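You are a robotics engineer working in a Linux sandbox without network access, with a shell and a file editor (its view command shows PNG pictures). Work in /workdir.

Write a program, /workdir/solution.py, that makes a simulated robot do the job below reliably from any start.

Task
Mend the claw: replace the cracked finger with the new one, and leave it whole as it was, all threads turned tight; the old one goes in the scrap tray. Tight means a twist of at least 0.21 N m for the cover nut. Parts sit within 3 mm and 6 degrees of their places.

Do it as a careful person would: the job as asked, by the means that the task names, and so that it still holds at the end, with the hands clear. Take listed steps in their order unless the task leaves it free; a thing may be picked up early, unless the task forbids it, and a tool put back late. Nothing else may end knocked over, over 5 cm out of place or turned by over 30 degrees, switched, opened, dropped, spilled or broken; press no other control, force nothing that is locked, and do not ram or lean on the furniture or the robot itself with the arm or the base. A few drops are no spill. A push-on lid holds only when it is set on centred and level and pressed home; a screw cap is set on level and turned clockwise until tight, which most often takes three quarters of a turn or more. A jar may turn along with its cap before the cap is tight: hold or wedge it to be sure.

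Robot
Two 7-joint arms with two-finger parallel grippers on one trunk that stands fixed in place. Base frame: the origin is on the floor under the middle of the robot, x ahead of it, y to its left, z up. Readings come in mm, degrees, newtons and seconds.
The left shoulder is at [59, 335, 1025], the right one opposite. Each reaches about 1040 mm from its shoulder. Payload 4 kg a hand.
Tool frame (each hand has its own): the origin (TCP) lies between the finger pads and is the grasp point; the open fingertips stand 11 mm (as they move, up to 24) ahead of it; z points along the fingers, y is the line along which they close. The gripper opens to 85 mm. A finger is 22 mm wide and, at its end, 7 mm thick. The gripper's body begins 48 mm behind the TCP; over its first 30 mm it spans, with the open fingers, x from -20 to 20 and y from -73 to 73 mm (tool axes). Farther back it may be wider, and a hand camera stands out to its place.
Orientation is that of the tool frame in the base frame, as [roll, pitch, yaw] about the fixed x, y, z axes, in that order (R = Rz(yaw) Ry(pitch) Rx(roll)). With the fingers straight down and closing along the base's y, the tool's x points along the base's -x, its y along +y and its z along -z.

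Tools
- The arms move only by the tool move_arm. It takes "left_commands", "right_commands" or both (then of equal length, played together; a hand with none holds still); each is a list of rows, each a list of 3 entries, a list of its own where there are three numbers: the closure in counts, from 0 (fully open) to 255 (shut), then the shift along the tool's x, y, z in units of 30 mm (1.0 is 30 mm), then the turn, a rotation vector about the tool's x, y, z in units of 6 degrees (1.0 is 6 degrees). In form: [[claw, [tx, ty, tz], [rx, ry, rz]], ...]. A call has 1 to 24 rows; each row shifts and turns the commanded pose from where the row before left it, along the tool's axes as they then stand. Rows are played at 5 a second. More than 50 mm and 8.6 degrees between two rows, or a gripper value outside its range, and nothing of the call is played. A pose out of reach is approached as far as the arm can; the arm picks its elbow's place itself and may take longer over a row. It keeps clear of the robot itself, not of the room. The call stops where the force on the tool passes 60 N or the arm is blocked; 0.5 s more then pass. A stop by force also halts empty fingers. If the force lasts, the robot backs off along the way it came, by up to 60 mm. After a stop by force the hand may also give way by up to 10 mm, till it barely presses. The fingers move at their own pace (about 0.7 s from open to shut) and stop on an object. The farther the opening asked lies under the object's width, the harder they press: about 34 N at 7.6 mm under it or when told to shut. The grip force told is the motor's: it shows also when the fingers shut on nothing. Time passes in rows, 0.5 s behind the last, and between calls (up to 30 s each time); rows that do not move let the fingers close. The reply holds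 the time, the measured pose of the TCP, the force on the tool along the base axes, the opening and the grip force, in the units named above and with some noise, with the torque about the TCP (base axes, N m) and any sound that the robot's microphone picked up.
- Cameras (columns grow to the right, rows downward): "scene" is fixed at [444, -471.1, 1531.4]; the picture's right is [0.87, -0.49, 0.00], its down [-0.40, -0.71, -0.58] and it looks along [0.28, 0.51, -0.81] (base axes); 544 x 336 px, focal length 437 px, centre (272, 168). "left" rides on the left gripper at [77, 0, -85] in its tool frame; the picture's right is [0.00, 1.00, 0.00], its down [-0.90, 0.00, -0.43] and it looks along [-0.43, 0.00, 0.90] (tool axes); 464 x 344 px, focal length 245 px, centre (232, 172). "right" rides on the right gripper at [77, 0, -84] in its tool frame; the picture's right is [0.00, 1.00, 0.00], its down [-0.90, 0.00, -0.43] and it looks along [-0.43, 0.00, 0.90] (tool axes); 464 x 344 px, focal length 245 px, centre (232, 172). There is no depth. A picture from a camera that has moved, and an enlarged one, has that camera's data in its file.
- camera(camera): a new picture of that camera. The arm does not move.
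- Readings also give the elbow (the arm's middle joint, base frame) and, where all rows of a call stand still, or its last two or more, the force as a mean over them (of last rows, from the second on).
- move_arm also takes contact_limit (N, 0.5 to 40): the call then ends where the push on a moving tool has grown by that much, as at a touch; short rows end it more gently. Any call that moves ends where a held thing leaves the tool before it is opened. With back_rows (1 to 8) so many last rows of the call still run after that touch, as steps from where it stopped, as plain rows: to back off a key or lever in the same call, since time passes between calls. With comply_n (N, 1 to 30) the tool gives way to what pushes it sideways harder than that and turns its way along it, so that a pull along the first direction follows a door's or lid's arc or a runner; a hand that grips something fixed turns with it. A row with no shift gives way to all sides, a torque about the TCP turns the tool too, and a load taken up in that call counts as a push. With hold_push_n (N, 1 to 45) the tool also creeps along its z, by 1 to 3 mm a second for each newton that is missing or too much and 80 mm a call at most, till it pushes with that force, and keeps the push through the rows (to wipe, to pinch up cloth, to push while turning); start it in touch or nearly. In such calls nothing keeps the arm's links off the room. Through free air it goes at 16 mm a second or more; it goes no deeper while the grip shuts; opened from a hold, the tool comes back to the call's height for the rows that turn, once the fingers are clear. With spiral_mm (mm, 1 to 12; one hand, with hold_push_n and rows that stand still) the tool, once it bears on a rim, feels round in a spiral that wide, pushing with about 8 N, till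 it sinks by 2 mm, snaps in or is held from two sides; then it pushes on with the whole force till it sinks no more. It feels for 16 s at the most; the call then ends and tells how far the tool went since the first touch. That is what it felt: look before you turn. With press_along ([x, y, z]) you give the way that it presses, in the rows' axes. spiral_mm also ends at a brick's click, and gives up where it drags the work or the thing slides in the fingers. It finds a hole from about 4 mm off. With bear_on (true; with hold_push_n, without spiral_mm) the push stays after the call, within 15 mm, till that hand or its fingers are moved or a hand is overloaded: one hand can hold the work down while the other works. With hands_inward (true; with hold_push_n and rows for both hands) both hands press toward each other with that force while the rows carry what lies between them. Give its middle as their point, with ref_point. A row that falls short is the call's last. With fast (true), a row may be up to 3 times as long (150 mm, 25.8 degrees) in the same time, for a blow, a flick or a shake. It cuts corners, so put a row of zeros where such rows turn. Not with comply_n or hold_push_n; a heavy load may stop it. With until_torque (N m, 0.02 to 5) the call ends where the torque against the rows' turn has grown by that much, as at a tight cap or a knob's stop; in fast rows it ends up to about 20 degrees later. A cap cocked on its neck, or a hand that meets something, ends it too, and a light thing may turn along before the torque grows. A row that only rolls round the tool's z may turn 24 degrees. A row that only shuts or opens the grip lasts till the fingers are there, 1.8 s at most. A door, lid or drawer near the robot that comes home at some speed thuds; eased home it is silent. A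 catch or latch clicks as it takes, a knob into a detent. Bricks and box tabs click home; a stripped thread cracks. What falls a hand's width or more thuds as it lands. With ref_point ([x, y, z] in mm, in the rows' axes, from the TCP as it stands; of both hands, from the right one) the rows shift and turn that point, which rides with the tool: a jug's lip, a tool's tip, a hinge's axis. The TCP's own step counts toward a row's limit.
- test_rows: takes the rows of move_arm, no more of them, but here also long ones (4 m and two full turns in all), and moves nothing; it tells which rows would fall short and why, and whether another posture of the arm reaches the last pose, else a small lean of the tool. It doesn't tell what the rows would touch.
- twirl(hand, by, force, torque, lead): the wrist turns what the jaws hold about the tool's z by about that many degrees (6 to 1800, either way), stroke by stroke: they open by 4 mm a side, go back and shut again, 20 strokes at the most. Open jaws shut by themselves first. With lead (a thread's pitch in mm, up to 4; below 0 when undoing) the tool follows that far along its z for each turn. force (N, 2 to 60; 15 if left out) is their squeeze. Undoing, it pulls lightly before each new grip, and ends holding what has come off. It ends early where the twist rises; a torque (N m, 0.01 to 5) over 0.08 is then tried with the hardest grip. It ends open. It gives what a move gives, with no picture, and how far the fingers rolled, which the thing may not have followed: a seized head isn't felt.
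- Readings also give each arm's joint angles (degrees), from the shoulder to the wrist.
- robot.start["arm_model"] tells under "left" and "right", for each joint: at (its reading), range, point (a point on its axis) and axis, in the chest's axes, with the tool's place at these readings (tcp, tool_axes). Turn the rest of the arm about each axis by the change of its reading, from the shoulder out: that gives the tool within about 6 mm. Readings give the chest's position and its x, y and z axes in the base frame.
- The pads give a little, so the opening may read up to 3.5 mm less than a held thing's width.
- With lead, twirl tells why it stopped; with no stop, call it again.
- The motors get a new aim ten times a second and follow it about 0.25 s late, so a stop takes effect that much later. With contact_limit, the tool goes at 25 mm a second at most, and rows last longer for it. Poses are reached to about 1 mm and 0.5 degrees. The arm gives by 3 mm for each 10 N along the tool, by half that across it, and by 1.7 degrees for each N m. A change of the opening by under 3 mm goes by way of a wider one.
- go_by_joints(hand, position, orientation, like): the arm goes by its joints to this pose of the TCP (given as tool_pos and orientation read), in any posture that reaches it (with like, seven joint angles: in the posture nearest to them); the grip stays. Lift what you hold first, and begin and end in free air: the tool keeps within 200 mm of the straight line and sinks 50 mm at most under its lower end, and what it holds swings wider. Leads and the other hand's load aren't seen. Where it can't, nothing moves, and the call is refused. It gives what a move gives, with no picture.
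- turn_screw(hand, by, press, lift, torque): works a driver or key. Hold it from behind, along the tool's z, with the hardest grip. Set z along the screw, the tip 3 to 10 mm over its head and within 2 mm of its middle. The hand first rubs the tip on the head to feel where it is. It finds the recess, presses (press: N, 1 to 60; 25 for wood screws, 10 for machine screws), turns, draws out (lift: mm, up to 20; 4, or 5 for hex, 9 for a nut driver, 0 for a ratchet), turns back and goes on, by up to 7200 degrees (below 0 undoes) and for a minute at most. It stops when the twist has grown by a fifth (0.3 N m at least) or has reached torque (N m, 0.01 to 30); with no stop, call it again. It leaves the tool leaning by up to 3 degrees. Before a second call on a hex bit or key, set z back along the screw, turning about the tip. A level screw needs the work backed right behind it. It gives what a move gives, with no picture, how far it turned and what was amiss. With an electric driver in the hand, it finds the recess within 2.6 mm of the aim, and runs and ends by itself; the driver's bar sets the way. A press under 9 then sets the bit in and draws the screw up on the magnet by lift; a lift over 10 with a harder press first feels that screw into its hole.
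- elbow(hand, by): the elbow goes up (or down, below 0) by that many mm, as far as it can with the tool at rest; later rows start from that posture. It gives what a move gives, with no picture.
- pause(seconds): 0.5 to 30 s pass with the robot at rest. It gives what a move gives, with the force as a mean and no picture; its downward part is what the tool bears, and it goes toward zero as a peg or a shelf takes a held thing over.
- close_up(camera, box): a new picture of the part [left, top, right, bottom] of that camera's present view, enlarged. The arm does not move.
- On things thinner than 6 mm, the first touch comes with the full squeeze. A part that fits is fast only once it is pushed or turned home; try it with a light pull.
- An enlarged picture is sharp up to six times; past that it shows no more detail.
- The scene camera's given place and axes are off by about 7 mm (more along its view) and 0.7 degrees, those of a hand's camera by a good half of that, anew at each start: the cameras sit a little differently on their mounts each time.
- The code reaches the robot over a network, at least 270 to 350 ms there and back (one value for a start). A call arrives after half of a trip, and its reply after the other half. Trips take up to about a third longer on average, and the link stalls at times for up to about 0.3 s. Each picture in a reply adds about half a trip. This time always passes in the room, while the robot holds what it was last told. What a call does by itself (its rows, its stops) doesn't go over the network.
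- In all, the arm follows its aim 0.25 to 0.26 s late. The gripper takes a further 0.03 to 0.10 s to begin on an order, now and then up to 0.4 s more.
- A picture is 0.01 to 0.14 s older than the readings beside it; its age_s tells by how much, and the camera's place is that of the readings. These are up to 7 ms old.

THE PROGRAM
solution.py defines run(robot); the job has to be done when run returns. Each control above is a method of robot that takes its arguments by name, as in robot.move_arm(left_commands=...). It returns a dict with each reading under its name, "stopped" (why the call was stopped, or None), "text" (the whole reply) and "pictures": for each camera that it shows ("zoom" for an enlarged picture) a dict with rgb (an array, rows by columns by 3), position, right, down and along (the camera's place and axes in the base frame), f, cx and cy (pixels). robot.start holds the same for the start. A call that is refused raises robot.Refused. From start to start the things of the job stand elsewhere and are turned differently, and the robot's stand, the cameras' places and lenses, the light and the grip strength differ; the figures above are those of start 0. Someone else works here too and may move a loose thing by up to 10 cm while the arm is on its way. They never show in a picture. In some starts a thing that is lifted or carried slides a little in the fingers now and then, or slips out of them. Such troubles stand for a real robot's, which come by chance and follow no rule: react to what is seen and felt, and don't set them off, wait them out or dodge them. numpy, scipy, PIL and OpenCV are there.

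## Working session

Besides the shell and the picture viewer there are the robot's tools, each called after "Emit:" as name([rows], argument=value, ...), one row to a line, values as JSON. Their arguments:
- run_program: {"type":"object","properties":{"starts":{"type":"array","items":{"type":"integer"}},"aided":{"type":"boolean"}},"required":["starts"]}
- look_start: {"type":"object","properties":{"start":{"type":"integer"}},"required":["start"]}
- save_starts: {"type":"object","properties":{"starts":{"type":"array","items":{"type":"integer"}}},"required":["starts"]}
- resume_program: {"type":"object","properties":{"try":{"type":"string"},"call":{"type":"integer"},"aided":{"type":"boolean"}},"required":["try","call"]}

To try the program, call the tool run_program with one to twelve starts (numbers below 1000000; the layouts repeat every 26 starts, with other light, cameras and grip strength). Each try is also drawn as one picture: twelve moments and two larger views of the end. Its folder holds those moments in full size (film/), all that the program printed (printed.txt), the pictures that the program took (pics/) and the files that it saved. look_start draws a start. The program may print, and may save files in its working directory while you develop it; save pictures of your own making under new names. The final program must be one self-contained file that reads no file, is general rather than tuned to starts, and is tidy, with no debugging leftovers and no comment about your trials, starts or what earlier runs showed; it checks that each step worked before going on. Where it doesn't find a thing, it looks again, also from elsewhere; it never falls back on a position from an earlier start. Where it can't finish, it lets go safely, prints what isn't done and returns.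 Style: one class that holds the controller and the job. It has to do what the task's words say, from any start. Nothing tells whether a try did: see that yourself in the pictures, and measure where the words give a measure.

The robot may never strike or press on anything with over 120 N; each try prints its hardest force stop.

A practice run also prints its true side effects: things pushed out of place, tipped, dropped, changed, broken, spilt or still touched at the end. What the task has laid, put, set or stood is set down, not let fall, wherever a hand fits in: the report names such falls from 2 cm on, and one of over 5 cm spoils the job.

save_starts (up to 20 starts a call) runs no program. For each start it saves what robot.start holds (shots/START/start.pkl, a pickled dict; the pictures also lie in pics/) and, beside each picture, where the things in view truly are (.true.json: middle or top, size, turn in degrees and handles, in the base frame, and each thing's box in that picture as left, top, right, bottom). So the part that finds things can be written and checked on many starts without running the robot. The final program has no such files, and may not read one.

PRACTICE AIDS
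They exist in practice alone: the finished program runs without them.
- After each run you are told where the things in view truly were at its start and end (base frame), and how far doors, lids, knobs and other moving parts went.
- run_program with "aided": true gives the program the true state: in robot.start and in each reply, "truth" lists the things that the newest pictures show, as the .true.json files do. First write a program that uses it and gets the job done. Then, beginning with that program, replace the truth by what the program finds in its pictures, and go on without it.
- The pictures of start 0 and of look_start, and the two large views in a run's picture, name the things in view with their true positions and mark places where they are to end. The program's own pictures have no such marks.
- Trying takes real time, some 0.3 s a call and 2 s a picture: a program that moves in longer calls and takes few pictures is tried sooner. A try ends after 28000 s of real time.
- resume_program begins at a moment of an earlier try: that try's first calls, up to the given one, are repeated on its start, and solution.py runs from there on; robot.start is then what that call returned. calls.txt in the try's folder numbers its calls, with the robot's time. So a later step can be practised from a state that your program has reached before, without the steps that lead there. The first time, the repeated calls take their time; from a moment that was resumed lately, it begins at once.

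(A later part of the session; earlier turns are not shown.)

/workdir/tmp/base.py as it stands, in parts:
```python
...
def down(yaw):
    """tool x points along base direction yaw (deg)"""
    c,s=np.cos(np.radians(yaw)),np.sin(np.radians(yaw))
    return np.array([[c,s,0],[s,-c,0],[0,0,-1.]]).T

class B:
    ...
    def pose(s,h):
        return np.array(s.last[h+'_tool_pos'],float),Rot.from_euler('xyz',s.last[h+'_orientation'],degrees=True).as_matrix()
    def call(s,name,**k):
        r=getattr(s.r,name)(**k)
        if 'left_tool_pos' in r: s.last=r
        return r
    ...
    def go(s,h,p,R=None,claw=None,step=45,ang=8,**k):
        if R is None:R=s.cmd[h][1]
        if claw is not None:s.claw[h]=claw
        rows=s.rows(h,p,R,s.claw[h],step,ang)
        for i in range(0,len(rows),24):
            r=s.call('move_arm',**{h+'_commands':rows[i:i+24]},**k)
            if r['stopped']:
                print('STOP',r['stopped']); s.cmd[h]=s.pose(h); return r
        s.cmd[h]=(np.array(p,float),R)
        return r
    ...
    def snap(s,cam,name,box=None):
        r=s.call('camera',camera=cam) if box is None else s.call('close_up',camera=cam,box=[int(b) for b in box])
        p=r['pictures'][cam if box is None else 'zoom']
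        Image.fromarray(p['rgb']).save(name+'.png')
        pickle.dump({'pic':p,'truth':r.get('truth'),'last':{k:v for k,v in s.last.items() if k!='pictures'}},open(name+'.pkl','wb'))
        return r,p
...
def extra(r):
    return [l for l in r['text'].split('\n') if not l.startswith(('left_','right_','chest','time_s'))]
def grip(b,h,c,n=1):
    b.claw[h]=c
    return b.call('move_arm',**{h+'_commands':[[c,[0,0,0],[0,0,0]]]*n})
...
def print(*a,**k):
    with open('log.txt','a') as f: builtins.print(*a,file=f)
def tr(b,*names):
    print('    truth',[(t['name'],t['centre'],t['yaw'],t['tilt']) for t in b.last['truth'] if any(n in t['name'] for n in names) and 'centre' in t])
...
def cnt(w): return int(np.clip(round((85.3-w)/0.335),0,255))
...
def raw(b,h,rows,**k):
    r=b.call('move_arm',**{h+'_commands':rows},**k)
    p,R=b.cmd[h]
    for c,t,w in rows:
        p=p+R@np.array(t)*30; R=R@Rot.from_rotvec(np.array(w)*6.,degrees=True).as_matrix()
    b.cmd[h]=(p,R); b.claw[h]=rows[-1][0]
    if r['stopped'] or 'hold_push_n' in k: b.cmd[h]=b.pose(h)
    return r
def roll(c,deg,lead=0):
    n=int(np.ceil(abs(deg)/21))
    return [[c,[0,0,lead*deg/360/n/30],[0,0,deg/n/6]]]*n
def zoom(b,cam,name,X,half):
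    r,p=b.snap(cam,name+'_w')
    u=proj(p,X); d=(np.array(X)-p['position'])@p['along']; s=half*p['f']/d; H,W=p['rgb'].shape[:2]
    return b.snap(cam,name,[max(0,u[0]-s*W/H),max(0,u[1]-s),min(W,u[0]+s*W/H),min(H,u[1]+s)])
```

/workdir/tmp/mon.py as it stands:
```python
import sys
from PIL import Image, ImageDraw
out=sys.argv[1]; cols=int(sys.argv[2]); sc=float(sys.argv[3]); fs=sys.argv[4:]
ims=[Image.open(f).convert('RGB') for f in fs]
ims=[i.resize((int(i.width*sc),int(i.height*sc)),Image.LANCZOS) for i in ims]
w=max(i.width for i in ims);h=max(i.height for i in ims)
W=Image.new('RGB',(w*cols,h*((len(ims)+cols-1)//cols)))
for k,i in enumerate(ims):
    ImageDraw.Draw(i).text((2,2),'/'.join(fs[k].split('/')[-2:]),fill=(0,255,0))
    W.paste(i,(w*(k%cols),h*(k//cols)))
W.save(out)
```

```bash
cd /workdir && head -14 runs/008_start7/log.txt | cut -c1-260; grep -n -A12 "^def put" runs/008_start7/solution.py | cut -c1-220;  grep -n -A6 "^def fine" runs/008_start7/solution.py | cut -c1-220; ls runs/008_start7/film
```

```text
cover t 252.7 [688.7, -37.5, 828.1] [179.5, 0.0, -90.0] F [-6.7, -1.5, 2.7] T [-0.04, 0.14, -0.03] w 12.1 g 37.7 stop None
    truth [('claw cover', [680.0, -40.0, 807.0], -90.0, 0), ('cover nut', [559.0, 30.0, 748.0], 23.0, 0), ('cover nut', [559.0, -100.0, 748.0], -21.0, 0)]
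lift t 256.1 [690.6, -39.5, 859.0] [-180.0, 0.1, -90.0] F [0.3, 0.8, -1.3] T [0.01, 0.02, 0.0] w 12.1 g 37.6 stop None
    truth [('claw cover', [682.0, -42.0, 837.0], -90.0, 0), ('cover nut', [559.0, 30.0, 748.0], 23.0, 0), ('cover nut', [559.0, -100.0, 748.0], -21.0, 0)]
low t 261.8 [604.7, -161.4, 786.3] [-179.7, 0.2, -90.0] F [1.2, 3.0, 14.4] T [-0.13, 0.16, 0.01] w 12.1 g 37.1 stop None
STOP stopped in row 3 (right hand): the force on the tool changed by as much as was asked; the commanded pose now lies on the row's line, as far along as the tool got
down t 263.2 [604.4, -161.5, 786.3] [-179.7, 0.2, -90.0] F [-0.3, 0.3, 1.2] T [-0.01, -0.04, 0.04] w 12.1 g 38.6 stop stopped in row 3 (right hand): the force on the tool changed by as much as was asked; the commanded pose now lies on the row's line, as far al
    truth [('claw cover', [595.0, -164.0, 766.0], -90.0, 13), ('cover nut', [559.0, 30.0, 748.0], 23.0, 0), ('cover nut', [559.0, -100.0, 748.0], -21.0, 0)]
 t 286.0 [666.0, 19.7, 859.1] [-180.0, 0.1, -90.1] F [1.0, 0.5, -0.8] T [-0.04, -0.03, 0.01] w 85.2 g 0.1 stop None
collar t 297.1 [665.5, -20.2, 807.0] [-179.9, 0.0, -90.0] F [1.0, 0.0, 1.1] T [-0.02, -0.02, 0.01] w 17.9 g 37.5 stop None
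    truth [('brass collar', [666.0, -20.0, 788.0], -90.0, 0), ('brass collar', [666.0, -61.0, 788.0], -92.0, 0)]
lift t 299.1 [665.1, -19.9, 834.8] [180.0, 0.0, -89.9] F [0.8, 0.4, 0.2] T [-0.03, 0.0, -0.02] w 17.9 g 37.4 stop None
    truth [('brass collar', [665.0, -20.0, 816.0], -90.0, 0), ('brass collar', [666.0, -61.0, 788.0], -92.0, 0)]
low t 314.6 [558.9, -252.1, 772.9] [-179.9, 0.0, 179.9] F [0.7, 0.6, 0.1] T [-0.04, 0.03, 0.0] w 17.9 g 37.7 stop None
91:def put(b,h,xy,z,w):
92-    p=b.cmd[h][0]
93-    b.go(h,[*xy,p[2]]); b.go(h,[*xy,z+8]); b.show(h,'low'); b.go(h,[*xy,z-8],step=3,contact_limit=4); b.show(h,'down')
94-    grip(b,h,cnt(w)); b.go(h,[*xy,880])
95-def run(robot):
96-    b=B(robot)
97-    h='left'
98-    b.go(h,[500,250,1000],down(180),claw=0)
99-    h='right'
100-    b.go(h,[691,-40,900],down(-90),claw=cnt(30)); fine(b,h,[691,-40,850]); b.go(h,[691,-40,827]); grip(b,h,255); b.show(h,'cover'); tr(b,'cover')
101-    b.snap(h,'cov0')
102-    b.go(h,[691,-40,860],step=5,contact_limit=12); b.show(h,'lift'); tr(b,'cover')
103-    b.snap(h,'cov1')
85:def fine(b,h,p,R=None):
86-    b.go(h,p,R)
87-    for i in range(4):
88-        e=np.array(p)-b.pose(h)[0]
89-        if np.hypot(*e[:2])<0.45: break
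90-        b.cmd[h]=(b.cmd[h][0]-0.5*e,b.cmd[h][1]); b.go(h,p)
91-def put(b,h,xy,z,w):
00_236s.png
01_248s.png
02_248s.png
03_262s.png
04_276s.png
05_277s.png
06_277s.png
07_292s.png
08_310s.png
09_328s.png
10_328s.png
11_337s.png
```

View /workdir/runs/008_start7/film.png

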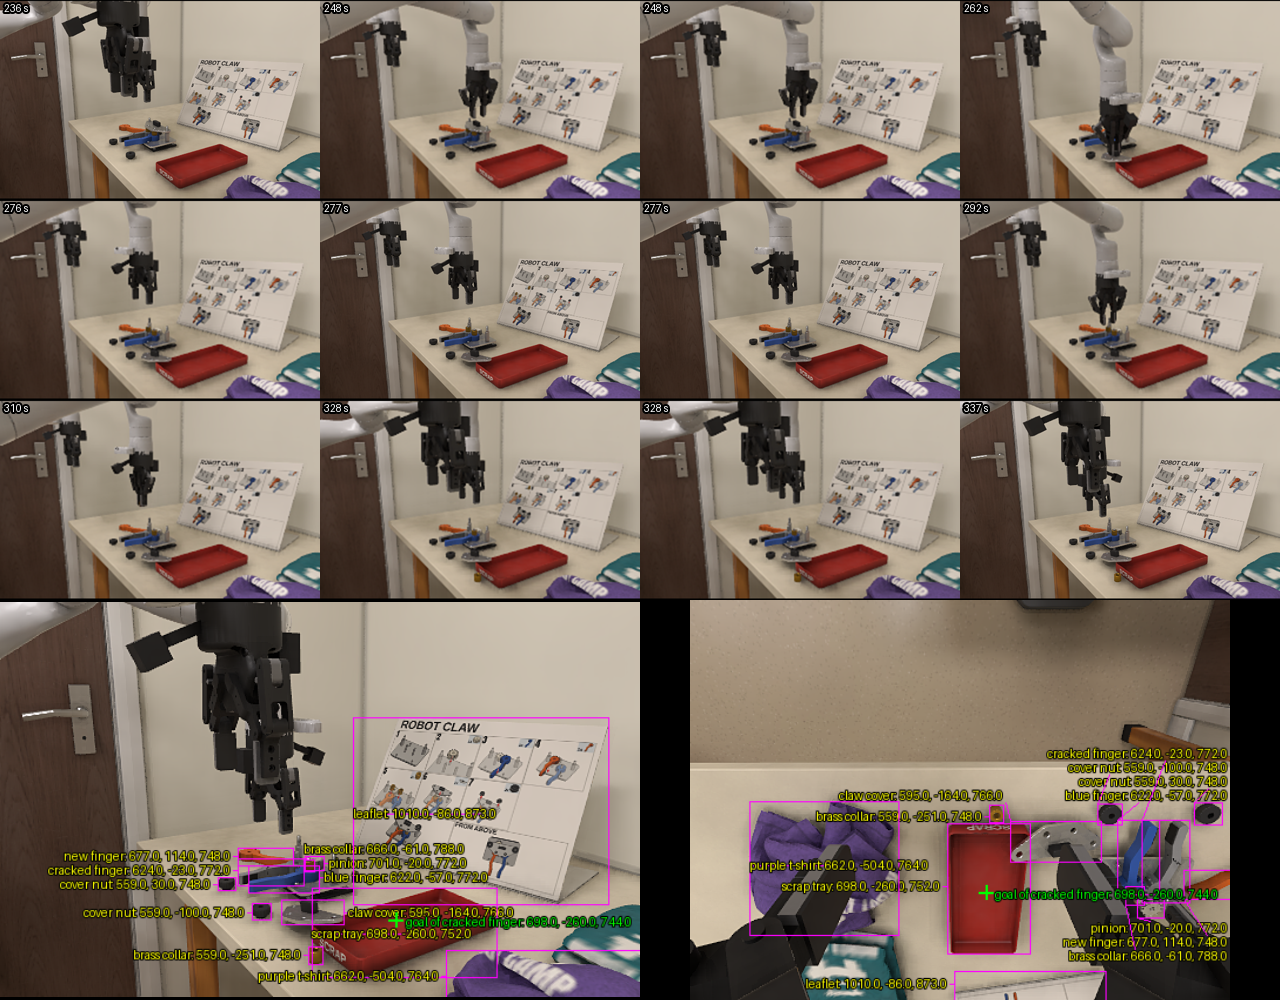

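```bash
cd /workdir && cp tmp/base.py solution.py && cat >> solution.py <<'EOF'

def s(b,h,tag):
    l=b.last; print(tag,l['time_s'],l[h+'_tool_pos'],l[h+'_orientation'],'F',l[h+'_contact_force'],'T',l[h+'_torque'],'w',l[h+'_gripper_width'],'STOP' if l['stopped'] else '',[e for e in extra(l) if 'joints' not in e and 'stopped' not in e])
def run(robot):
    b=B(robot); h='left'
    g=np.array([616,-12.]); hub=np.array([666,-20.])
    b.go(h,[*g,840],down(3),claw=cnt(26)); b.go(h,[*g,791],step=8,contact_limit=6); s(b,h,'down'); grip(b,h,255); s(b,h,'grip'); b.snap(h,'g0'); tr(b,'finger','pinion')
    p0,R0=b.pose(h); b.cmd[h]=(p0,R0)
    b.go(h,p0+[0,0,42],step=8,contact_limit=10); s(b,h,'up'); zoom(b,h,'held',[655,-20,820],35); tr(b,'finger','pinion')
    for dx,dy,a in [(0,0,0),(1,0,0),(0,1,0),(-1.5,0,0),(0,-1.5,0),(2.2,0,0),(0,0,4),(0,0,-7),(0,0,0)]:
        Rz=Rot.from_euler('z',a,degrees=True).as_matrix(); H=np.r_[hub,0]
        p=H+Rz@(p0-H)+[dx,dy,0]
        b.go(h,p+[0,0,40],Rz@R0); b.go(h,p+[0,0,-3],step=4,contact_limit=4); s(b,h,f'in {dx,dy,a} off {np.round(b.pose(h)[0]-p+[dx,dy,0],1)}'); tr(b,'finger','pinion')
        if b.pose(h)[0][2]>p0[2]+30:
            raw(b,h,[[255,Z,Z]]*2,hold_push_n=4,spiral_mm=3); s(b,h,'spiral'); tr(b,'finger')
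        b.go(h,[*b.pose(h)[0][:2],p0[2]+42],step=8); b.cmd[h]=b.pose(h)
    b.go(h,p0+[0,0,40],R0); b.go(h,p0+[0,0,-3],step=4,contact_limit=4); s(b,h,'final'); grip(b,h,cnt(24)); b.go(h,p0+[0,0,90]); b.snap(h,'g1'); tr(b,'finger','pinion')
    n=np.array([559,30.]); st=np.array([692,16.])
    b.go(h,[*n,880],down(-90),claw=cnt(42)); zoom(b,h,'nut0',[*n,748],25); b.go(h,[*n,767],step=10,contact_limit=6); grip(b,h,255); s(b,h,'nut'); tr(b,'nut')
    b.go(h,[*n,860]); b.go(h,[*st,850]); zoom(b,h,'nut1',[*st,825],25); tr(b,'nut')
    for dx,dy in [(0,0),(1,0),(-1,0),(2,0),(-2,0),(0,1),(0,-1),(0,2),(0,-2),(3,0)]:
        b.go(h,[*(st+[dx,dy]),848]); b.go(h,[*(st+[dx,dy]),825],step=2,contact_limit=4); s(b,h,f'nut {dx,dy}'); tr(b,'nut')
        b.go(h,[*b.pose(h)[0][:2],848],step=5); b.cmd[h]=b.pose(h)
    b.go(h,[*st,848]); b.go(h,[*st,825],step=2,contact_limit=4); s(b,h,'on')
    for i in range(6):
        raw(b,h,roll(255,36,1.25)); s(b,h,'roll')
    zoom(b,h,'nut2',[*st,815],25)
    b.go(h,b.cmd[h][0]+[0,0,4],step=1,contact_limit=10); s(b,h,'pull'); tr(b,'nut')
EOF
sed -i "s/print('STOP',r\['stopped'\]); //" solution.py
```

```text
(no output)
```

Emit:
resume_program(try="008_start7", call=116, aided=true)

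```text
start 7: the program ran to its end; ended at 511 s after 92 calls; force stops 0; side effects: gr nut0 is still touched; picture: runs/010_start7/film.png
truly, at the start (base frame, mm): pinion middle [701.0, -20.0, 772.0], turned -75.0 degrees; blue finger middle [622.0, -58.0, 772.0], turned -90.0 degrees; new finger middle [677.0, 114.0, 748.0], turned 26.0 degrees; brass collar middle [666.0, -20.0, 788.0], turned -90.0 degrees; brass collar middle [666.0, -60.0, 788.0], turned -90.0 degrees; claw cover middle [679.0, -40.0, 807.0], turned -90.0 degrees; cover nut middle [692.0, 16.0, 809.0], turned -90.0 degrees; cover nut middle [692.0, -96.0, 809.0], turned -90.0 degrees; cracked finger middle [624.0, -23.0, 772.0], turned -90.0 degrees; scrap top [698.0, -260.0, 744.0], turned -90.0 degrees; door lever middle [389.0, 522.0, 1021.0], turned to -0.0 degrees (shut 0.0, open 40.0); scrap tray middle [698.0, -260.0, 752.0], turned -90.0 degrees; purple t-shirt middle [662.0, -504.0, 764.0], its own corners (two of the hem, then the upper outer ends) [[594.0, -515.0, 741.0], [619.0, -512.0, 742.0], [695.0, -549.0, 741.0], [587.0, -395.0, 741.0]], the middle of its top edge [708.0, -454.0, 742.0], 20% lying open
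truly, at the end (base frame, mm): pinion middle [701.0, -20.0, 772.0], turned -75.0 degrees; blue finger middle [622.0, -58.0, 772.0], turned -90.0 degrees; new finger middle [677.0, 114.0, 748.0], turned 26.0 degrees; brass collar middle [559.0, -251.0, 748.0], turned 180.0 degrees; brass collar middle [666.0, -60.0, 788.0], turned -90.0 degrees; claw cover middle [595.0, -164.0, 766.0], turned -90.0 degrees; cover nut middle [692.0, 16.0, 816.0], turned -106.0 degrees; cover nut middle [559.0, -100.0, 748.0], turned -21.0 degrees; cracked finger middle [624.0, -21.0, 772.0], turned -92.0 degrees; scrap top [698.0, -260.0, 744.0], turned -90.0 degrees; scrap tray middle [698.0, -260.0, 752.0], turned -90.0 degrees; leaflet middle [1010.0, -86.0, 873.0], turned -77.0 degrees; purple t-shirt middle [662.0, -504.0, 764.0], its own corners (two of the hem, then the upper outer ends) [[594.0, -515.0, 741.0], [619.0, -512.0, 742.0], [695.0, -549.0, 741.0], [587.0, -395.0, 741.0]], the middle of its top edge [708.0, -454.0, 742.0], 20% lying open
truly, parts that move: door lever turns from 0 (shut) to 40 (open) degrees: -0 at the start, -0 to -0 on the way, -0 at the end
```

```bash
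cd /workdir && sed -e "s/('new finger'[^)]*),\? \?//; s/('cover nut', \[559.0, -100[^)]*),\? \?//; s/\.0\b//g; s/ finger//g; s/'//g" runs/010_start7/log.txt | cut -c1-330
```

```text
down 340.7 [615.2, -12, 792.4] [-179.6, 0.2, 3] F [-0.5, -0.1, 0.1] T [-0.01, -0.01, 0.01] w 25.5  []
grip 341.9 [615.1, -12.3, 792.6] [-179.7, 0.2, 3] F [0.3, -0.1, 0.8] T [-0.02, 0.02, -0.02] w 14.3  []
    truth [(pinion, [701, -20, 772], -75, 0), (blue, [622, -57, 772], -91, 0), (cracked, [624, -22, 772], -91, 0)]
up 344.9 [615.3, -12.8, 833.9] [-179.6, 0.2, 3] F [-0.3, -0.5, -0.5] T [0.02, -0.02, 0] w 14.3  []
    truth [(pinion, [701, -20, 772], -75, 0), (blue, [622, -58, 772], -90, 0), (cracked, [624, -22, 813], -91, 0)]
in (0, 0, 0) off [0.3 0.  0. ] 350.5 [615.4, -12.3, 792.6] [-179.6, 0.2, 3] F [-0.1, -1, -0.6] T [0, 0, -0.03] w 14.3 STOP []
    truth [(pinion, [701, -21, 772], -74, 0), (blue, [622, -58, 772], -90, 0), (cracked, [624, -22, 772], -91, 0)]
in (1, 0, 0) off [ 0.3 -0.1 33.7] 355.1 [615.4, -12.4, 826.3] [-179.6, 0.3, 3] F [-0.8, -0.3, -1.2] T [0.02, 0.05, 0] w 14.3 STOP []
    truth [(pinion, [701, -21, 772], -74, 0), (blue, [622, -58, 772], -90, 0), (cracked, [624, -22, 806], -91, 0)]
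spiral 370.9 [615.2, -11.2, 792.6] [179.8, -0.5, 2.2] F [0.2, -0.1, 0.7] T [-0.01, -0.01, 0] w 14.3 STOP [the left tool went since the first touch: [-0.2, 1, 0]]
    truth [(blue, [622, -58, 772], -90, 0), (cracked, [624, -21, 772], -92, 1)]
in (0, 1, 0) off [-0.2  0.4 -0.1] 377.2 [614.9, -11.9, 792.5] [-179.7, 0.3, 2.6] F [0.7, -1.5, 0.5] T [-0.01, 0.01, -0.06] w 14.3 STOP []
    truth [(pinion, [701, -21, 772], -74, 0), (blue, [622, -58, 772], -90, 0), (cracked, [624, -21, 772], -92, 0)]
in (-1.5, 0, 0) off [-0.2  0.2 14.1] 382.8 [614.9, -12.1, 806.7] [-179.9, 0, 3.1] F [3, -2.3, -1.3] T [0.04, -0.02, -0.12] w 14.3 STOP []
    truth [(pinion, [701, -21, 772], -74, 0), (blue, [622, -58, 772], -90, 0), (cracked, [624, -22, 786], -91, 1)]
in (0, -1.5, 0) off [ 0.5 -2.6 35.7] 386.9 [615.6, -14.9, 828.3] [-179.7, 0.1, 3.1] F [0.2, -0.4, 1.2] T [0.02, -0.05, 0.01] w 14.3 STOP []
    truth [(pinion, [701, -21, 772], -74, 0), (blue, [622, -58, 772], -90, 0), (cracked, [625, -24, 808], -91, 1)]
spiral 395 [615.4, -13.2, 792.6] [-179.7, 0.6, 3.9] F [0.5, -0.5, 0.2] T [0.03, -0.01, 0.02] w 14.3 STOP [the left tool went since the first touch: [-0.3, 1.8, -35.5]]
    truth [(blue, [622, -58, 772], -90, 0), (cracked, [624, -23, 772], -90, 0)]
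in (2.2, 0, 0) off [ 2.1  0.4 35.4] 399.4 [617.2, -11.9, 828] [-180, 0.1, 2.9] F [-0.4, -0.6, 1.1] T [-0.01, -0.06, 0.02] w 14.3 STOP []
    truth [(pinion, [701, -20, 772], -75, 0), (blue, [622, -58, 772], -90, 0), (cracked, [626, -21, 808], -91, 1)]
spiral 407 [615.8, -11, 792.6] [-179.8, 1.1, 1.1] F [0.1, -1, 0.3] T [0.01, 0.01, -0.05] w 14.3 STOP [the left tool went since the first touch: [-1.6, 0.8, -35.2]]
    truth [(blue, [622, -59, 772], -88, 0), (cracked, [624, -21, 772], -93, 0)]
in (0, 0, 4) off [ 0.3 -0.1 -0.2] 413.5 [615, -16, 792.4] [-179.7, 0.2, 6.9] F [-0.3, -0.5, 0.9] T [-0.01, 0.02, 0] w 14.3 STOP []
    truth [(pinion, [701, -20, 772], -77, 0), (blue, [623, -57, 772], -91, 0), (cracked, [624, -25, 772], -87, 1)]
in (0, 0, -7) off [ 0.2  0.1 14.9] 419.2 [616.6, -6.1, 807.5] [-179.9, 0, -4.1] F [2.8, -1.9, -0.6] T [-0.01, 0.03, -0.08] w 14.3 STOP []
    truth [(pinion, [701, -20, 772], -77, 0), (blue, [623, -57, 772], -91, 0), (cracked, [624, -16, 787], -98, 1)]
in (0, 0, 0) off [0.  0.1 0.1] 425.2 [615.1, -12.2, 792.7] [-179.6, 0.4, 3] F [1, -0.4, 0.6] T [0, -0.03, 0.03] w 14.3 STOP []
    truth [(pinion, [701, -20, 772], -75, 0), (blue, [622, -58, 772], -90, 0), (cracked, [624, -22, 772], -91, 1)]
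final 431.6 [615, -12, 792.4] [180, -0.1, 2.9] F [0.8, -0.3, 0.8] T [0.04, -0.01, -0.05] w 14.3 STOP []
    truth [(pinion, [701, -20, 772], -75, 0), (blue, [622, -58, 772], -90, 0), (cracked, [624, -21, 772], -92, 0)]
nut 445.8 [557.8, 30.5, 767.8] [179.8, 0.5, -89.8] F [-0.1, 0.6, 0.5] T [0.01, 0.04, 0.02] w 25.5  []
    truth [(cover nut, [558, 30, 748], 23, 0), ]
    truth [(cover nut, [692, 14, 829], 23, 0), ]
nut (0, 0) 453.9 [691.9, 16, 836.5] [-180, 0.2, -89.7] F [1.6, -1.1, 1.5] T [-0.03, -0.02, 0] w 25.5 STOP []
    truth [(cover nut, [692, 16, 817], 23, 0), ]
nut (1, 0) 458.5 [692.7, 16, 841.6] [179.8, 0.2, -89.7] F [-1.5, 0.6, -0.4] T [0.02, 0.03, 0.01] w 25.5 STOP []
    truth [(cover nut, [693, 16, 822], 23, 0), ]
nut (-1, 0) 463.1 [692, 15.7, 836.6] [180, 0.2, -89.6] F [4.4, 0.1, 0.7] T [0, 0.05, 0] w 25.5 STOP []
    truth [(cover nut, [692, 16, 817], 23, 0), ]
nut (2, 0) 467.8 [694.3, 17, 843.4] [179.9, 0.2, -89.7] F [-0.6, 0.2, 1.3] T [0, 0.02, 0.02] w 25.5 STOP []
    truth [(cover nut, [694, 17, 823], 23, 0), ]
nut (-2, 0) 472 [690.2, 14.9, 843.4] [179.9, 0.2, -89.7] F [0, 0.2, 0.5] T [0.05, 0.02, -0.01] w 25.5 STOP []
    truth [(cover nut, [690, 15, 823], 23, 0), ]
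nut (0, 1) 476.4 [692.1, 16, 836.7] [179.7, -0.2, -89.7] F [-0.5, -2.1, -0.8] T [-0.07, 0.02, 0.02] w 25.5 STOP []
    truth [(cover nut, [692, 16, 817], 23, 0), ]
nut (0, -1) 481.5 [692.2, 16, 836.6] [179.8, -0.2, -89.6] F [-0.7, 0.2, 0.1] T [-0.05, 0.04, 0.02] w 25.5 STOP []
    truth [(cover nut, [692, 16, 817], 23, 0), ]
nut (0, 2) 486.3 [691.8, 15.8, 836.9] [179.9, 0.1, -89.7] F [3.2, -4.2, -1.2] T [0.1, 0.09, -0.01] w 25.5 STOP []
    truth [(cover nut, [692, 16, 817], 23, 0), ]
nut (0, -2) 490.7 [692.4, 13.6, 843.3] [179.9, 0.1, -89.7] F [-1, 0.9, 1.6] T [-0.01, 0.02, 0] w 25.5 STOP []
    truth [(cover nut, [692, 13, 823], 23, 0), ]
nut (3, 0) 494.6 [695.5, 15.5, 843.5] [179.9, 0.1, -89.7] F [-0.3, 0.2, 0.4] T [0, -0.02, -0.02] w 25.5 STOP []
    truth [(cover nut, [695, 15, 823], 23, 0), ]
on 499.3 [692.1, 16.1, 836.8] [179.9, 0.1, -89.7] F [0.6, -0.6, 0.2] T [-0.02, 0.03, -0.02] w 25.5 STOP []
roll 500.7 [692.3, 16, 836.7] [179.8, 0.1, -125.6] F [0, -1, 0.6] T [-0.02, 0.02, 0.01] w 25.5  []
roll 502.2 [692.4, 15.9, 836.6] [179.8, 0.1, -161.5] F [0.1, 0, 0.6] T [0.02, 0, 0.02] w 25.5  []
roll 503.6 [692.3, 15.7, 836.4] [179.8, 0.1, 162.2] F [-0.1, -0.2, -1] T [0.01, -0.05, -0.03] w 25.5  []
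roll 505.9 [692.2, 15.3, 836.3] [179.7, -0.1, 143.6] F [1.6, 3.2, -0.4] T [-0.02, 0, -0.01] w 25.5  [left hand out of reach, approached as far as the arm can: row 2 (row 2: joint 7 at its end (1 is at the shoulder); short by 0 mm and 17 degrees)]
roll 507.5 [692.2, 15.4, 836.3] [179.8, 0, 142.3] F [5.5, -1.7, -1.7] T [0.04, 0.03, -0.03] w 25.5  [left hand out of reach, approached as far as the arm can: row 1 (row 1: joint 7 at its end (1 is at the shoulder); short by 1 mm and 17 degrees)]
roll 508.5 [692.1, 15.4, 836.3] [179.8, 0.1, 141.8] F [8.2, -1.6, -1.6] T [0, 0.08, 0] w 25.5  [left hand out of reach, approached as far as the arm can: row 1 (row 1: joint 7 at its end (1 is at the shoulder); short by 1 mm and 17 degrees)]
pull 511.2 [692, 15.6, 836.3] [-179.8, 0.5, 141.7] F [9.8, -1.9, -7.2] T [-0.23, -0.11, 0] w 25.6  []
    truth [(cover nut, [692, 16, 816], -106, 0), ]
```

```bash
cd /workdir
python tmp/mon.py tmp/m0.png 3 1.15 runs/010_start7/{g0,held,nut0,nut1,nut2,nut1_w}.png; grep -ho " w [0-9.]*" runs/006_start*/log.txt runs/005_start*/printed.txt 2>/dev/null | sort | uniq -c | sort -rn | head
```

```text
     39  w 37.9
     26  w 38.0
     22  w 38.2
     20  w 26.0
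     19  w 38.1
     18  w 38.6
     11  w 26.1
      7  w 26.2
      7  w 25.9
      6  w 28.1
```

View /workdir/tmp/m0.png

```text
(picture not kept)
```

```bash
cd /workdir && ls runs | tail -3 && tail -3 runs/010_start7/calls.txt && nproc && free -g | head -2
```

```text
009_start4
009_start9
010_start7
206 508.8 s camera
207 509.3 s close_up
208 511.2 s move_arm
2
               total        used        free      shared  buff/cache   available
Mem:               3           0           3           0           0           3
```

```bash
cd /workdir && cp tmp/base.py solution.py && cat >> solution.py <<'EOF'

def s(b,h,tag):
    l=b.last; print(tag,l['time_s'],l[h+'_tool_pos'],l[h+'_orientation'][2],'F',l[h+'_contact_force'],'Tz',l[h+'_torque'][2],'w',l[h+'_gripper_width'],(l['stopped'] or '')[:110],[e[:150] for e in extra(l) if 'joints' not in e and 'stopped' not in e and 'mean' not in e])
def run(robot):
    b=B(robot); h='left'
    n=np.array([559,30.]); st=np.array([692,16.])
    b.go(h,[*n,880],down(100),claw=cnt(42)); b.go(h,[*n,790]); b.go(h,[*n,767],step=10,contact_limit=6); grip(b,h,255); s(b,h,'nut'); tr(b,'nut')
    b.go(h,[*n,860]); b.go(h,[*st,850],down(120)); b.go(h,[*st,848])
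    b.go(h,[*st,825],step=4,contact_limit=4); s(b,h,'on')
    if b.pose(h)[0][2]>839:
        raw(b,h,[[255,Z,Z]]*2,hold_push_n=4,spiral_mm=3); s(b,h,'spiral')
    for i in range(10):
        r=raw(b,h,roll(255,294,1.25),until_torque=0.15); s(b,h,'roll')
        if r['stopped']: break
        z=b.pose(h)[0][2]
        grip(b,h,cnt(38)); b.cmd[h]=b.pose(h); raw(b,h,roll(cnt(38),-294)); b.cmd[h]=b.pose(h); b.go(h,[*st,z],down(120)); grip(b,h,255); s(b,h,'  regrip')
    tr(b,'nut'); print(b.last['text'])
    b.call('pause',seconds=1); s(b,h,'pause'); print(b.last['text'])
    z=b.pose(h)[0][2]
    grip(b,h,cnt(38)); b.cmd[h]=b.pose(h); b.go(h,[*st,z],down(120)); grip(b,h,255); s(b,h,'  regrip')
    for i in range(30):
        raw(b,h,roll(255,3 if i<20 else 10)+[[255,Z,Z]]*3); s(b,h,'step')
    tr(b,'nut')
EOF
sed -i "s/print('STOP',r\['stopped'\]); //" solution.py
```

```text
(no output)
```

Emit:
resume_program(try="006_start7", call=60, aided=true)

```text
start 7: the program ran to its end; ended at 425 s after 79 calls; force stops 0; side effects: gr nut0 is still touched; picture: runs/011_start7/film.png
truly, at the start (base frame, mm): pinion middle [701.0, -20.0, 772.0], turned -75.0 degrees; blue finger middle [622.0, -58.0, 772.0], turned -90.0 degrees; new finger middle [677.0, 114.0, 748.0], turned 26.0 degrees; brass collar middle [666.0, -20.0, 788.0], turned -90.0 degrees; brass collar middle [666.0, -60.0, 788.0], turned -90.0 degrees; claw cover middle [679.0, -40.0, 807.0], turned -90.0 degrees; cover nut middle [692.0, 16.0, 809.0], turned -90.0 degrees; cover nut middle [692.0, -96.0, 809.0], turned -90.0 degrees; cracked finger middle [624.0, -23.0, 772.0], turned -90.0 degrees; scrap top [698.0, -260.0, 744.0], turned -90.0 degrees; door lever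 middle [389.0, 522.0, 1021.0], turned to -0.0 degrees (shut 0.0, open 40.0); scrap tray middle [698.0, -260.0, 752.0], turned -90.0 degrees; purple t-shirt middle [662.0, -504.0, 764.0], its own corners (two of the hem, then the upper outer ends) [[594.0, -515.0, 741.0], [619.0, -512.0, 742.0], [695.0, -549.0, 741.0], [587.0, -395.0, 741.0]], the middle of its top edge [708.0, -454.0, 742.0], 20% lying open
truly, at the end (base frame, mm): pinion middle [701.0, -20.0, 772.0], turned -75.0 degrees; blue finger middle [622.0, -57.0, 772.0], turned -92.0 degrees; new finger middle [677.0, 114.0, 748.0], turned 26.0 degrees; brass collar middle [666.0, -20.0, 788.0], turned -90.0 degrees; brass collar middle [666.0, -61.0, 788.0], turned -92.0 degrees; claw cover middle [679.0, -40.0, 807.0], turned -90.0 degrees; cover nut middle [692.0, 16.0, 809.0], turned -1.0 degrees; cover nut middle [559.0, -100.0, 748.0], turned -21.0 degrees; cracked finger middle [624.0, -23.0, 772.0], turned -90.0 degrees; scrap top [698.0, -260.0, 744.0], turned -90.0 degrees; scrap tray middle [698.0, -260.0, 752.0], turned -90.0 degrees; leaflet middle [1010.0, -86.0, 873.0], turned -77.0 degrees; purple t-shirt middle [662.0, -504.0, 764.0], its own corners (two of the hem, then the upper outer ends) [[594.0, -515.0, 741.0], [619.0, -512.0, 742.0], [695.0, -549.0, 741.0], [587.0, -395.0, 741.0]], the middle of its top edge [708.0, -454.0, 742.0], 20% lying open
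truly, parts that move: door lever turns from 0 (shut) to 40 (open) degrees: -0 at the start, -0 to -0 on the way, -0 at the end
```

```bash
cd /workdir && sed -e "s/\.0\b//g; s/'//g" runs/011_start7/log.txt | grep -v "^right_\|^chest\|elbow\|joint" | cut -c1-260
```

```text
nut 249.8 [560.1, 29.7, 766.4] 100 F [0.2, -0.8, 0.2] Tz 0.01 w 27.2  []
    truth [(cover nut, [560, 31, 748], 23, 0), (cover nut, [559, -100, 748], -21, 0)]
on 255.7 [692.4, 15.1, 834.9] 120 F [1.5, -0.9, -0.7] Tz 0 w 27.2 stopped in row 5 (left hand): the force on the tool changed by as much as was asked; the commanded pose now li []
roll 261.5 [692.7, 15.8, 833.8] -173.7 F [-2, -0.1, -0.7] Tz 0.03 w 27  []
  regrip 270.6 [691.5, 16.9, 833.8] 119.8 F [-2, 1.9, 0.7] Tz -0.03 w 27.8  []
roll 276.3 [690.8, 15.4, 832.7] -174.7 F [-4.5, -0.1, 1] Tz 0.05 w 27.8  []
  regrip 286.2 [692.1, 15.8, 834.1] 119.9 F [1.5, -2.2, 3.3] Tz -0.02 w 27.2  []
roll 291.9 [692.1, 15.7, 832.9] -174.3 F [-2.6, 1.8, 2.1] Tz 0.01 w 27.2  []
  regrip 301.3 [691.7, 16.4, 832.9] 119.6 F [-1.9, -1.5, -0.4] Tz 0 w 27.4  []
roll 307.1 [691.4, 15.8, 832.1] -174.6 F [0.1, -4, -0.2] Tz 0.02 w 27.4  []
  regrip 317.4 [692.3, 15.3, 832.4] 119.7 F [2.1, -0.9, -0.2] Tz -0.03 w 27.7  []
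roll 323.2 [692.5, 15.9, 831.6] -174.3 F [1.1, 2.9, 1.1] Tz 0 w 27.7  []
  regrip 333.5 [691.9, 15.8, 832.3] 119.9 F [0.2, 0.6, 0.3] Tz -0.01 w 26.9  []
roll 339.2 [691.7, 15.5, 831] -174.3 F [-3.2, -3.4, 1.7] Tz 0.04 w 26.9  []
  regrip 349.5 [691.7, 16.2, 830.7] 119.9 F [1.5, 0.1, 0.9] Tz -0.01 w 28.1  []
roll 355.3 [691.6, 15.5, 830] -174.3 F [1.8, -1.8, 1.8] Tz -0.01 w 28.1  []
  regrip 364.9 [691.8, 15.8, 830.5] 119.8 F [0, 0.1, -0.4] Tz 0.06 w 26.3  []
roll 367.7 [691.9, 15.7, 830.2] 8.6 F [0, 0.5, 0.8] Tz -0.12 w 26.4 stopped in row 7 (left hand): the torque grew by the amount asked; the commanded pose is now the measured one []
    truth [(cover nut, [692, 16, 809], 33, 0), (cover nut, [559, -100, 748], -21, 0)]
time_s: 367.7
left_tool_pos: [691.9, 15.7, 830.2]
left_orientation: [-179.9, 0.1, 8.6]
left_contact_force: [0, 0.5, 0.8]
left_torque: [0.14, -0.02, -0.12]
left_gripper_width: 26.4
left_grasp_force: 37.8
stopped in row 7 (left hand): the torque grew by the amount asked; the commanded pose is now the measured one
pause 369.5 [691.9, 15.7, 830.2] 8.9 F [0, -0.2, 0.6] Tz -0.07 w 26.4  []
time_s: 369.5
left_tool_pos: [691.9, 15.7, 830.2]
left_orientation: [180, 0.1, 8.9]
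left_contact_force: [0, -0.2, 0.6]
left_mean force: [-0.07, 0.09, 0.29]
left_torque: [0.22, -0.1, -0.07]
left_gripper_width: 26.4
left_grasp_force: 37.8
  regrip 375.8 [692.1, 15.6, 831] 119.9 F [0.3, -0.4, -0.7] Tz 0.04 w 27.8  []
step 377.4 [692.1, 15.6, 831] 117.3 F [-1.2, 0.2, 3.4] Tz 0.14 w 27.8  []
step 379.1 [692.1, 15.6, 831] 114.4 F [-0.2, 0.2, 3] Tz 0.16 w 27.8  []
step 380.7 [692.1, 15.6, 830.9] 111.4 F [0.8, 1, 3.2] Tz 0.11 w 27.8  []
step 382.3 [692, 15.7, 830.9] 108.4 F [2.1, 0.8, 2] Tz 0.16 w 27.7  []
step 383.9 [692, 15.6, 830.8] 105.3 F [0.6, 0.2, 3.9] Tz 0.07 w 27.7  []
step 385.6 [692, 15.8, 830.7] 102.3 F [0.4, -0.2, 0.9] Tz 0.08 w 27.3  []
step 387.2 [692, 16, 830.6] 99.2 F [-0.3, 0.8, 1] Tz 0.04 w 27.3  []
step 388.9 [692, 16.1, 830.6] 95.8 F [-0.3, 0.2, 1] Tz -0.04 w 26.3  []
step 390.4 [691.9, 16.2, 830.7] 93.2 F [0, -0.2, 1.1] Tz 0.11 w 26  []
step 392.1 [692, 16.2, 830.7] 90.2 F [-0.1, 0.7, 1.4] Tz 0.14 w 26  []
step 393.7 [692, 16.2, 830.6] 87.3 F [0.1, -0.5, -0.7] Tz 0.26 w 25.5  []
step 395.3 [692, 16.2, 830.6] 84.5 F [-1, -2.5, -0.1] Tz 0.26 w 25.9  []
step 396.9 [692, 16.3, 830.6] 81.5 F [-0.2, -0.8, 2.4] Tz 0.34 w 25.9  []
step 398.6 [692.1, 16.3, 830.6] 78.8 F [1.1, -0.4, 0.3] Tz 0.4 w 25.9  []
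step 400.2 [692.1, 16.3, 830.6] 75.7 F [0.7, -0.3, -0.5] Tz 0.46 w 25.9  []
step 401.8 [692.1, 16.3, 830.6] 72.9 F [-0.2, 0.1, -1.7] Tz 0.42 w 25.9  []
step 403.4 [692.2, 16.3, 830.6] 69.9 F [1.2, -1.3, 0.1] Tz 0.49 w 26.1  []
step 405.1 [692.2, 16.3, 830.5] 67.1 F [0.9, -0.6, -1] Tz 0.43 w 26.1  []
step 406.7 [692.3, 16.5, 830.5] 64.1 F [1.4, 0.8, -0.4] Tz 0.49 w 26.7  []
step 408.3 [692.4, 16.5, 830.4] 60.8 F [-0.4, 0.8, 1.3] Tz 0.52 w 27.3  []
step 409.9 [691.9, 15.7, 830.3] 50.5 F [0.9, -0.4, -0.4] Tz 0.28 w 28.1  []
step 411.5 [691.9, 15.8, 830.2] 40.2 F [-1.2, -0.4, 0.8] Tz 0.2 w 27.7  []
step 413.1 [693.1, 16.5, 830.3] 30 F [2.5, -0.1, -0.2] Tz -0.11 w 26.8  []
step 414.8 [691.4, 15.4, 830.3] 20.9 F [-1.2, -2.3, -0.4] Tz 0.49 w 26.4  []
step 416.4 [692.9, 15.9, 830.1] 10.6 F [2.4, -2, -0.5] Tz 0.44 w 27.4  []
step 418 [692.3, 15.6, 830.1] 0.7 F [-0.9, -1, 0.1] Tz 0.22 w 28  []
step 419.6 [692.7, 15.5, 830.1] -9.7 F [0, -0.3, 0.2] Tz 0.13 w 27.5  []
step 421.2 [692, 15.7, 830.2] -20.2 F [0.7, 0, -0.2] Tz -0.19 w 25.9  []
step 422.9 [692.2, 15.6, 830.1] -29 F [-0.9, -0.4, 0.6] Tz 0.36 w 27  []
step 424.5 [692.3, 15.5, 830.1] -39.3 F [0.7, -0.3, -0.2] Tz 0.23 w 27.3  []
    truth [(cover nut, [692, 16, 809], -1, 0), (cover nut, [559, -100, 748], -21, 0)]
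```

```bash
cd /workdir
cp tmp/base.py solution.py && cat >> solution.py <<'EOF'

def s(b,h,tag):
    l=b.last; print(tag,l['time_s'],l[h+'_tool_pos'],l[h+'_orientation'],'F',l[h+'_contact_force'],'w',l[h+'_gripper_width'],'J',np.round(l[h+'_joint angles']),(l['stopped'] or '')[:20],[e[:200] for e in extra(l) if 'joints' not in e and 'stopped' not in e and 'mean' not in e])
def run(robot):
    b=B(robot); h='left'
    print(robot.start.get('arm_model'))
    n=np.array([559,30.]); q=np.array([580,220.])
    b.go(h,[*n,900],down(100),claw=cnt(42))
    for d in (0.5,1,2,3,4,6,10,20):
        E=[b.pose(h)[0]-b.cmd[h][0]]
        for i in range(6):
            b.go(h,b.cmd[h][0]+[0,0,d*(-1)**i]); E.append(b.pose(h)[0]-b.cmd[h][0])
        print(d,'change rms',np.round(np.sqrt((np.diff(E,axis=0)**2).mean(0)),2),'mean',np.round(np.mean(E,0),2))
    b.go(h,[*n,790]); b.go(h,[*n,767],step=10,contact_limit=6); grip(b,h,255)
    b.go(h,[*n,800]); b.go(h,[*q,780],down(0)); b.go(h,[*q,760],step=5,contact_limit=4); grip(b,h,cnt(42)); b.go(h,[*q,830])
    def lean(a): return down(0)@Rot.from_euler('y',a,degrees=True).as_matrix()
    for k in range(2):
        zoom(b,h,f'n{k}',[*q,748],25)
        t=min([t for t in b.last['truth'] if t['name']=='cover nut'],key=lambda t:np.linalg.norm(t['centre'][:2]-q)); c=np.array(t['centre']); print(t)
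        R=lean(-25); p=c-R[:,2]*(23 if k==0 else 18)
        b.go(h,p+[0,0,40],R); b.go(h,p,R,step=5,contact_limit=5); s(b,h,'in'); grip(b,h,255); s(b,h,'g')
        b.go(h,p+[0,0,25]); R2=lean(55); p2=c+R2@R.T@(p-c)
        b.go(h,p2+[0,0,25],R2); s(b,h,'leaned'); b.go(h,p2+[0,0,-15],step=5,contact_limit=4); s(b,h,'down'); b.snap('scene',f's{k}'); grip(b,h,cnt(42)); b.go(h,p2+[0,0,50]); b.go(h,[*q,830],down(0))
    zoom(b,h,'n2',[*q,748],25); tr(b,'nut')
    t=min([t for t in b.last['truth'] if t['name']=='cover nut'],key=lambda t:np.linalg.norm(t['centre'][:2]-q)); c=np.array(t['centre'][:2]); st=np.array([692,16.])
    b.go(h,[*c,800]); b.go(h,[*c,767],step=10,contact_limit=6); grip(b,h,255); b.go(h,[*c,860]); b.go(h,[*st,855],down(120)); b.go(h,[*st,848])
    b.go(h,[*st,825],step=4,contact_limit=4); s(b,h,'on')
    if b.pose(h)[0][2]>839:
        raw(b,h,[[255,Z,Z]]*2,hold_push_n=4,spiral_mm=3); s(b,h,'spiral')
    raw(b,h,roll(255,294,1.25),until_torque=0.15); s(b,h,'roll')
    b.go(h,b.cmd[h][0]+[0,0,12],step=4,contact_limit=5); s(b,h,'pull'); tr(b,'nut')
EOF
sed -i "s/print('STOP',r\['stopped'\]); //" solution.py
```

```text
(no output)
```

Emit:
resume_program(try="006_start7", call=60, aided=true)

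```text
start 7: the program ran to its end; ended at 371 s after 93 calls; force stops 0; side effects: gr nut0 is still touched; picture: runs/012_start7/film.png
truly, at the start (base frame, mm): pinion middle [701.0, -20.0, 772.0], turned -75.0 degrees; blue finger middle [622.0, -58.0, 772.0], turned -90.0 degrees; new finger middle [677.0, 114.0, 748.0], turned 26.0 degrees; brass collar middle [666.0, -20.0, 788.0], turned -90.0 degrees; brass collar middle [666.0, -60.0, 788.0], turned -90.0 degrees; claw cover middle [679.0, -40.0, 807.0], turned -90.0 degrees; cover nut middle [692.0, 16.0, 809.0], turned -90.0 degrees; cover nut middle [692.0, -96.0, 809.0], turned -90.0 degrees; cracked finger middle [624.0, -23.0, 772.0], turned -90.0 degrees; scrap top [698.0, -260.0, 744.0], turned -90.0 degrees; door lever middle [389.0, 522.0, 1021.0], turned to -0.0 degrees (shut 0.0, open 40.0); scrap tray middle [698.0, -260.0, 752.0], turned -90.0 degrees; purple t-shirt middle [662.0, -504.0, 764.0], its own corners (two of the hem, then the upper outer ends) [[594.0, -515.0, 741.0], [619.0, -512.0, 742.0], [695.0, -549.0, 741.0], [587.0, -395.0, 741.0]], the middle of its top edge [708.0, -454.0, 742.0], 20% lying open
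truly, at the end (base frame, mm): blue finger middle [622.0, -57.0, 772.0], turned -92.0 degrees; new finger middle [677.0, 114.0, 748.0], turned 26.0 degrees; brass collar middle [666.0, -20.0, 788.0], turned -90.0 degrees; brass collar middle [666.0, -61.0, 788.0], turned -92.0 degrees; claw cover middle [679.0, -40.0, 807.0], turned -90.0 degrees; cover nut middle [692.0, 16.0, 817.0], turned 73.0 degrees; cover nut middle [559.0, -100.0, 748.0], turned -21.0 degrees; cracked finger middle [624.0, -23.0, 772.0], turned -90.0 degrees; scrap top [698.0, -260.0, 744.0], turned -90.0 degrees; scrap tray middle [698.0, -260.0, 752.0], turned -90.0 degrees; leaflet middle [1010.0, -86.0, 873.0], turned -77.0 degrees; purple t-shirt middle [662.0, -504.0, 764.0], its own corners (two of the hem, then the upper outer ends) [[594.0, -515.0, 741.0], [619.0, -512.0, 742.0], [695.0, -549.0, 741.0], [587.0, -395.0, 741.0]], the middle of its top edge [708.0, -454.0, 742.0], 20% lying open
truly, parts that move: door lever turns from 0 (shut) to 40 (open) degrees: -0 at the start, -0 to -0 on the way, -0 at the end
```

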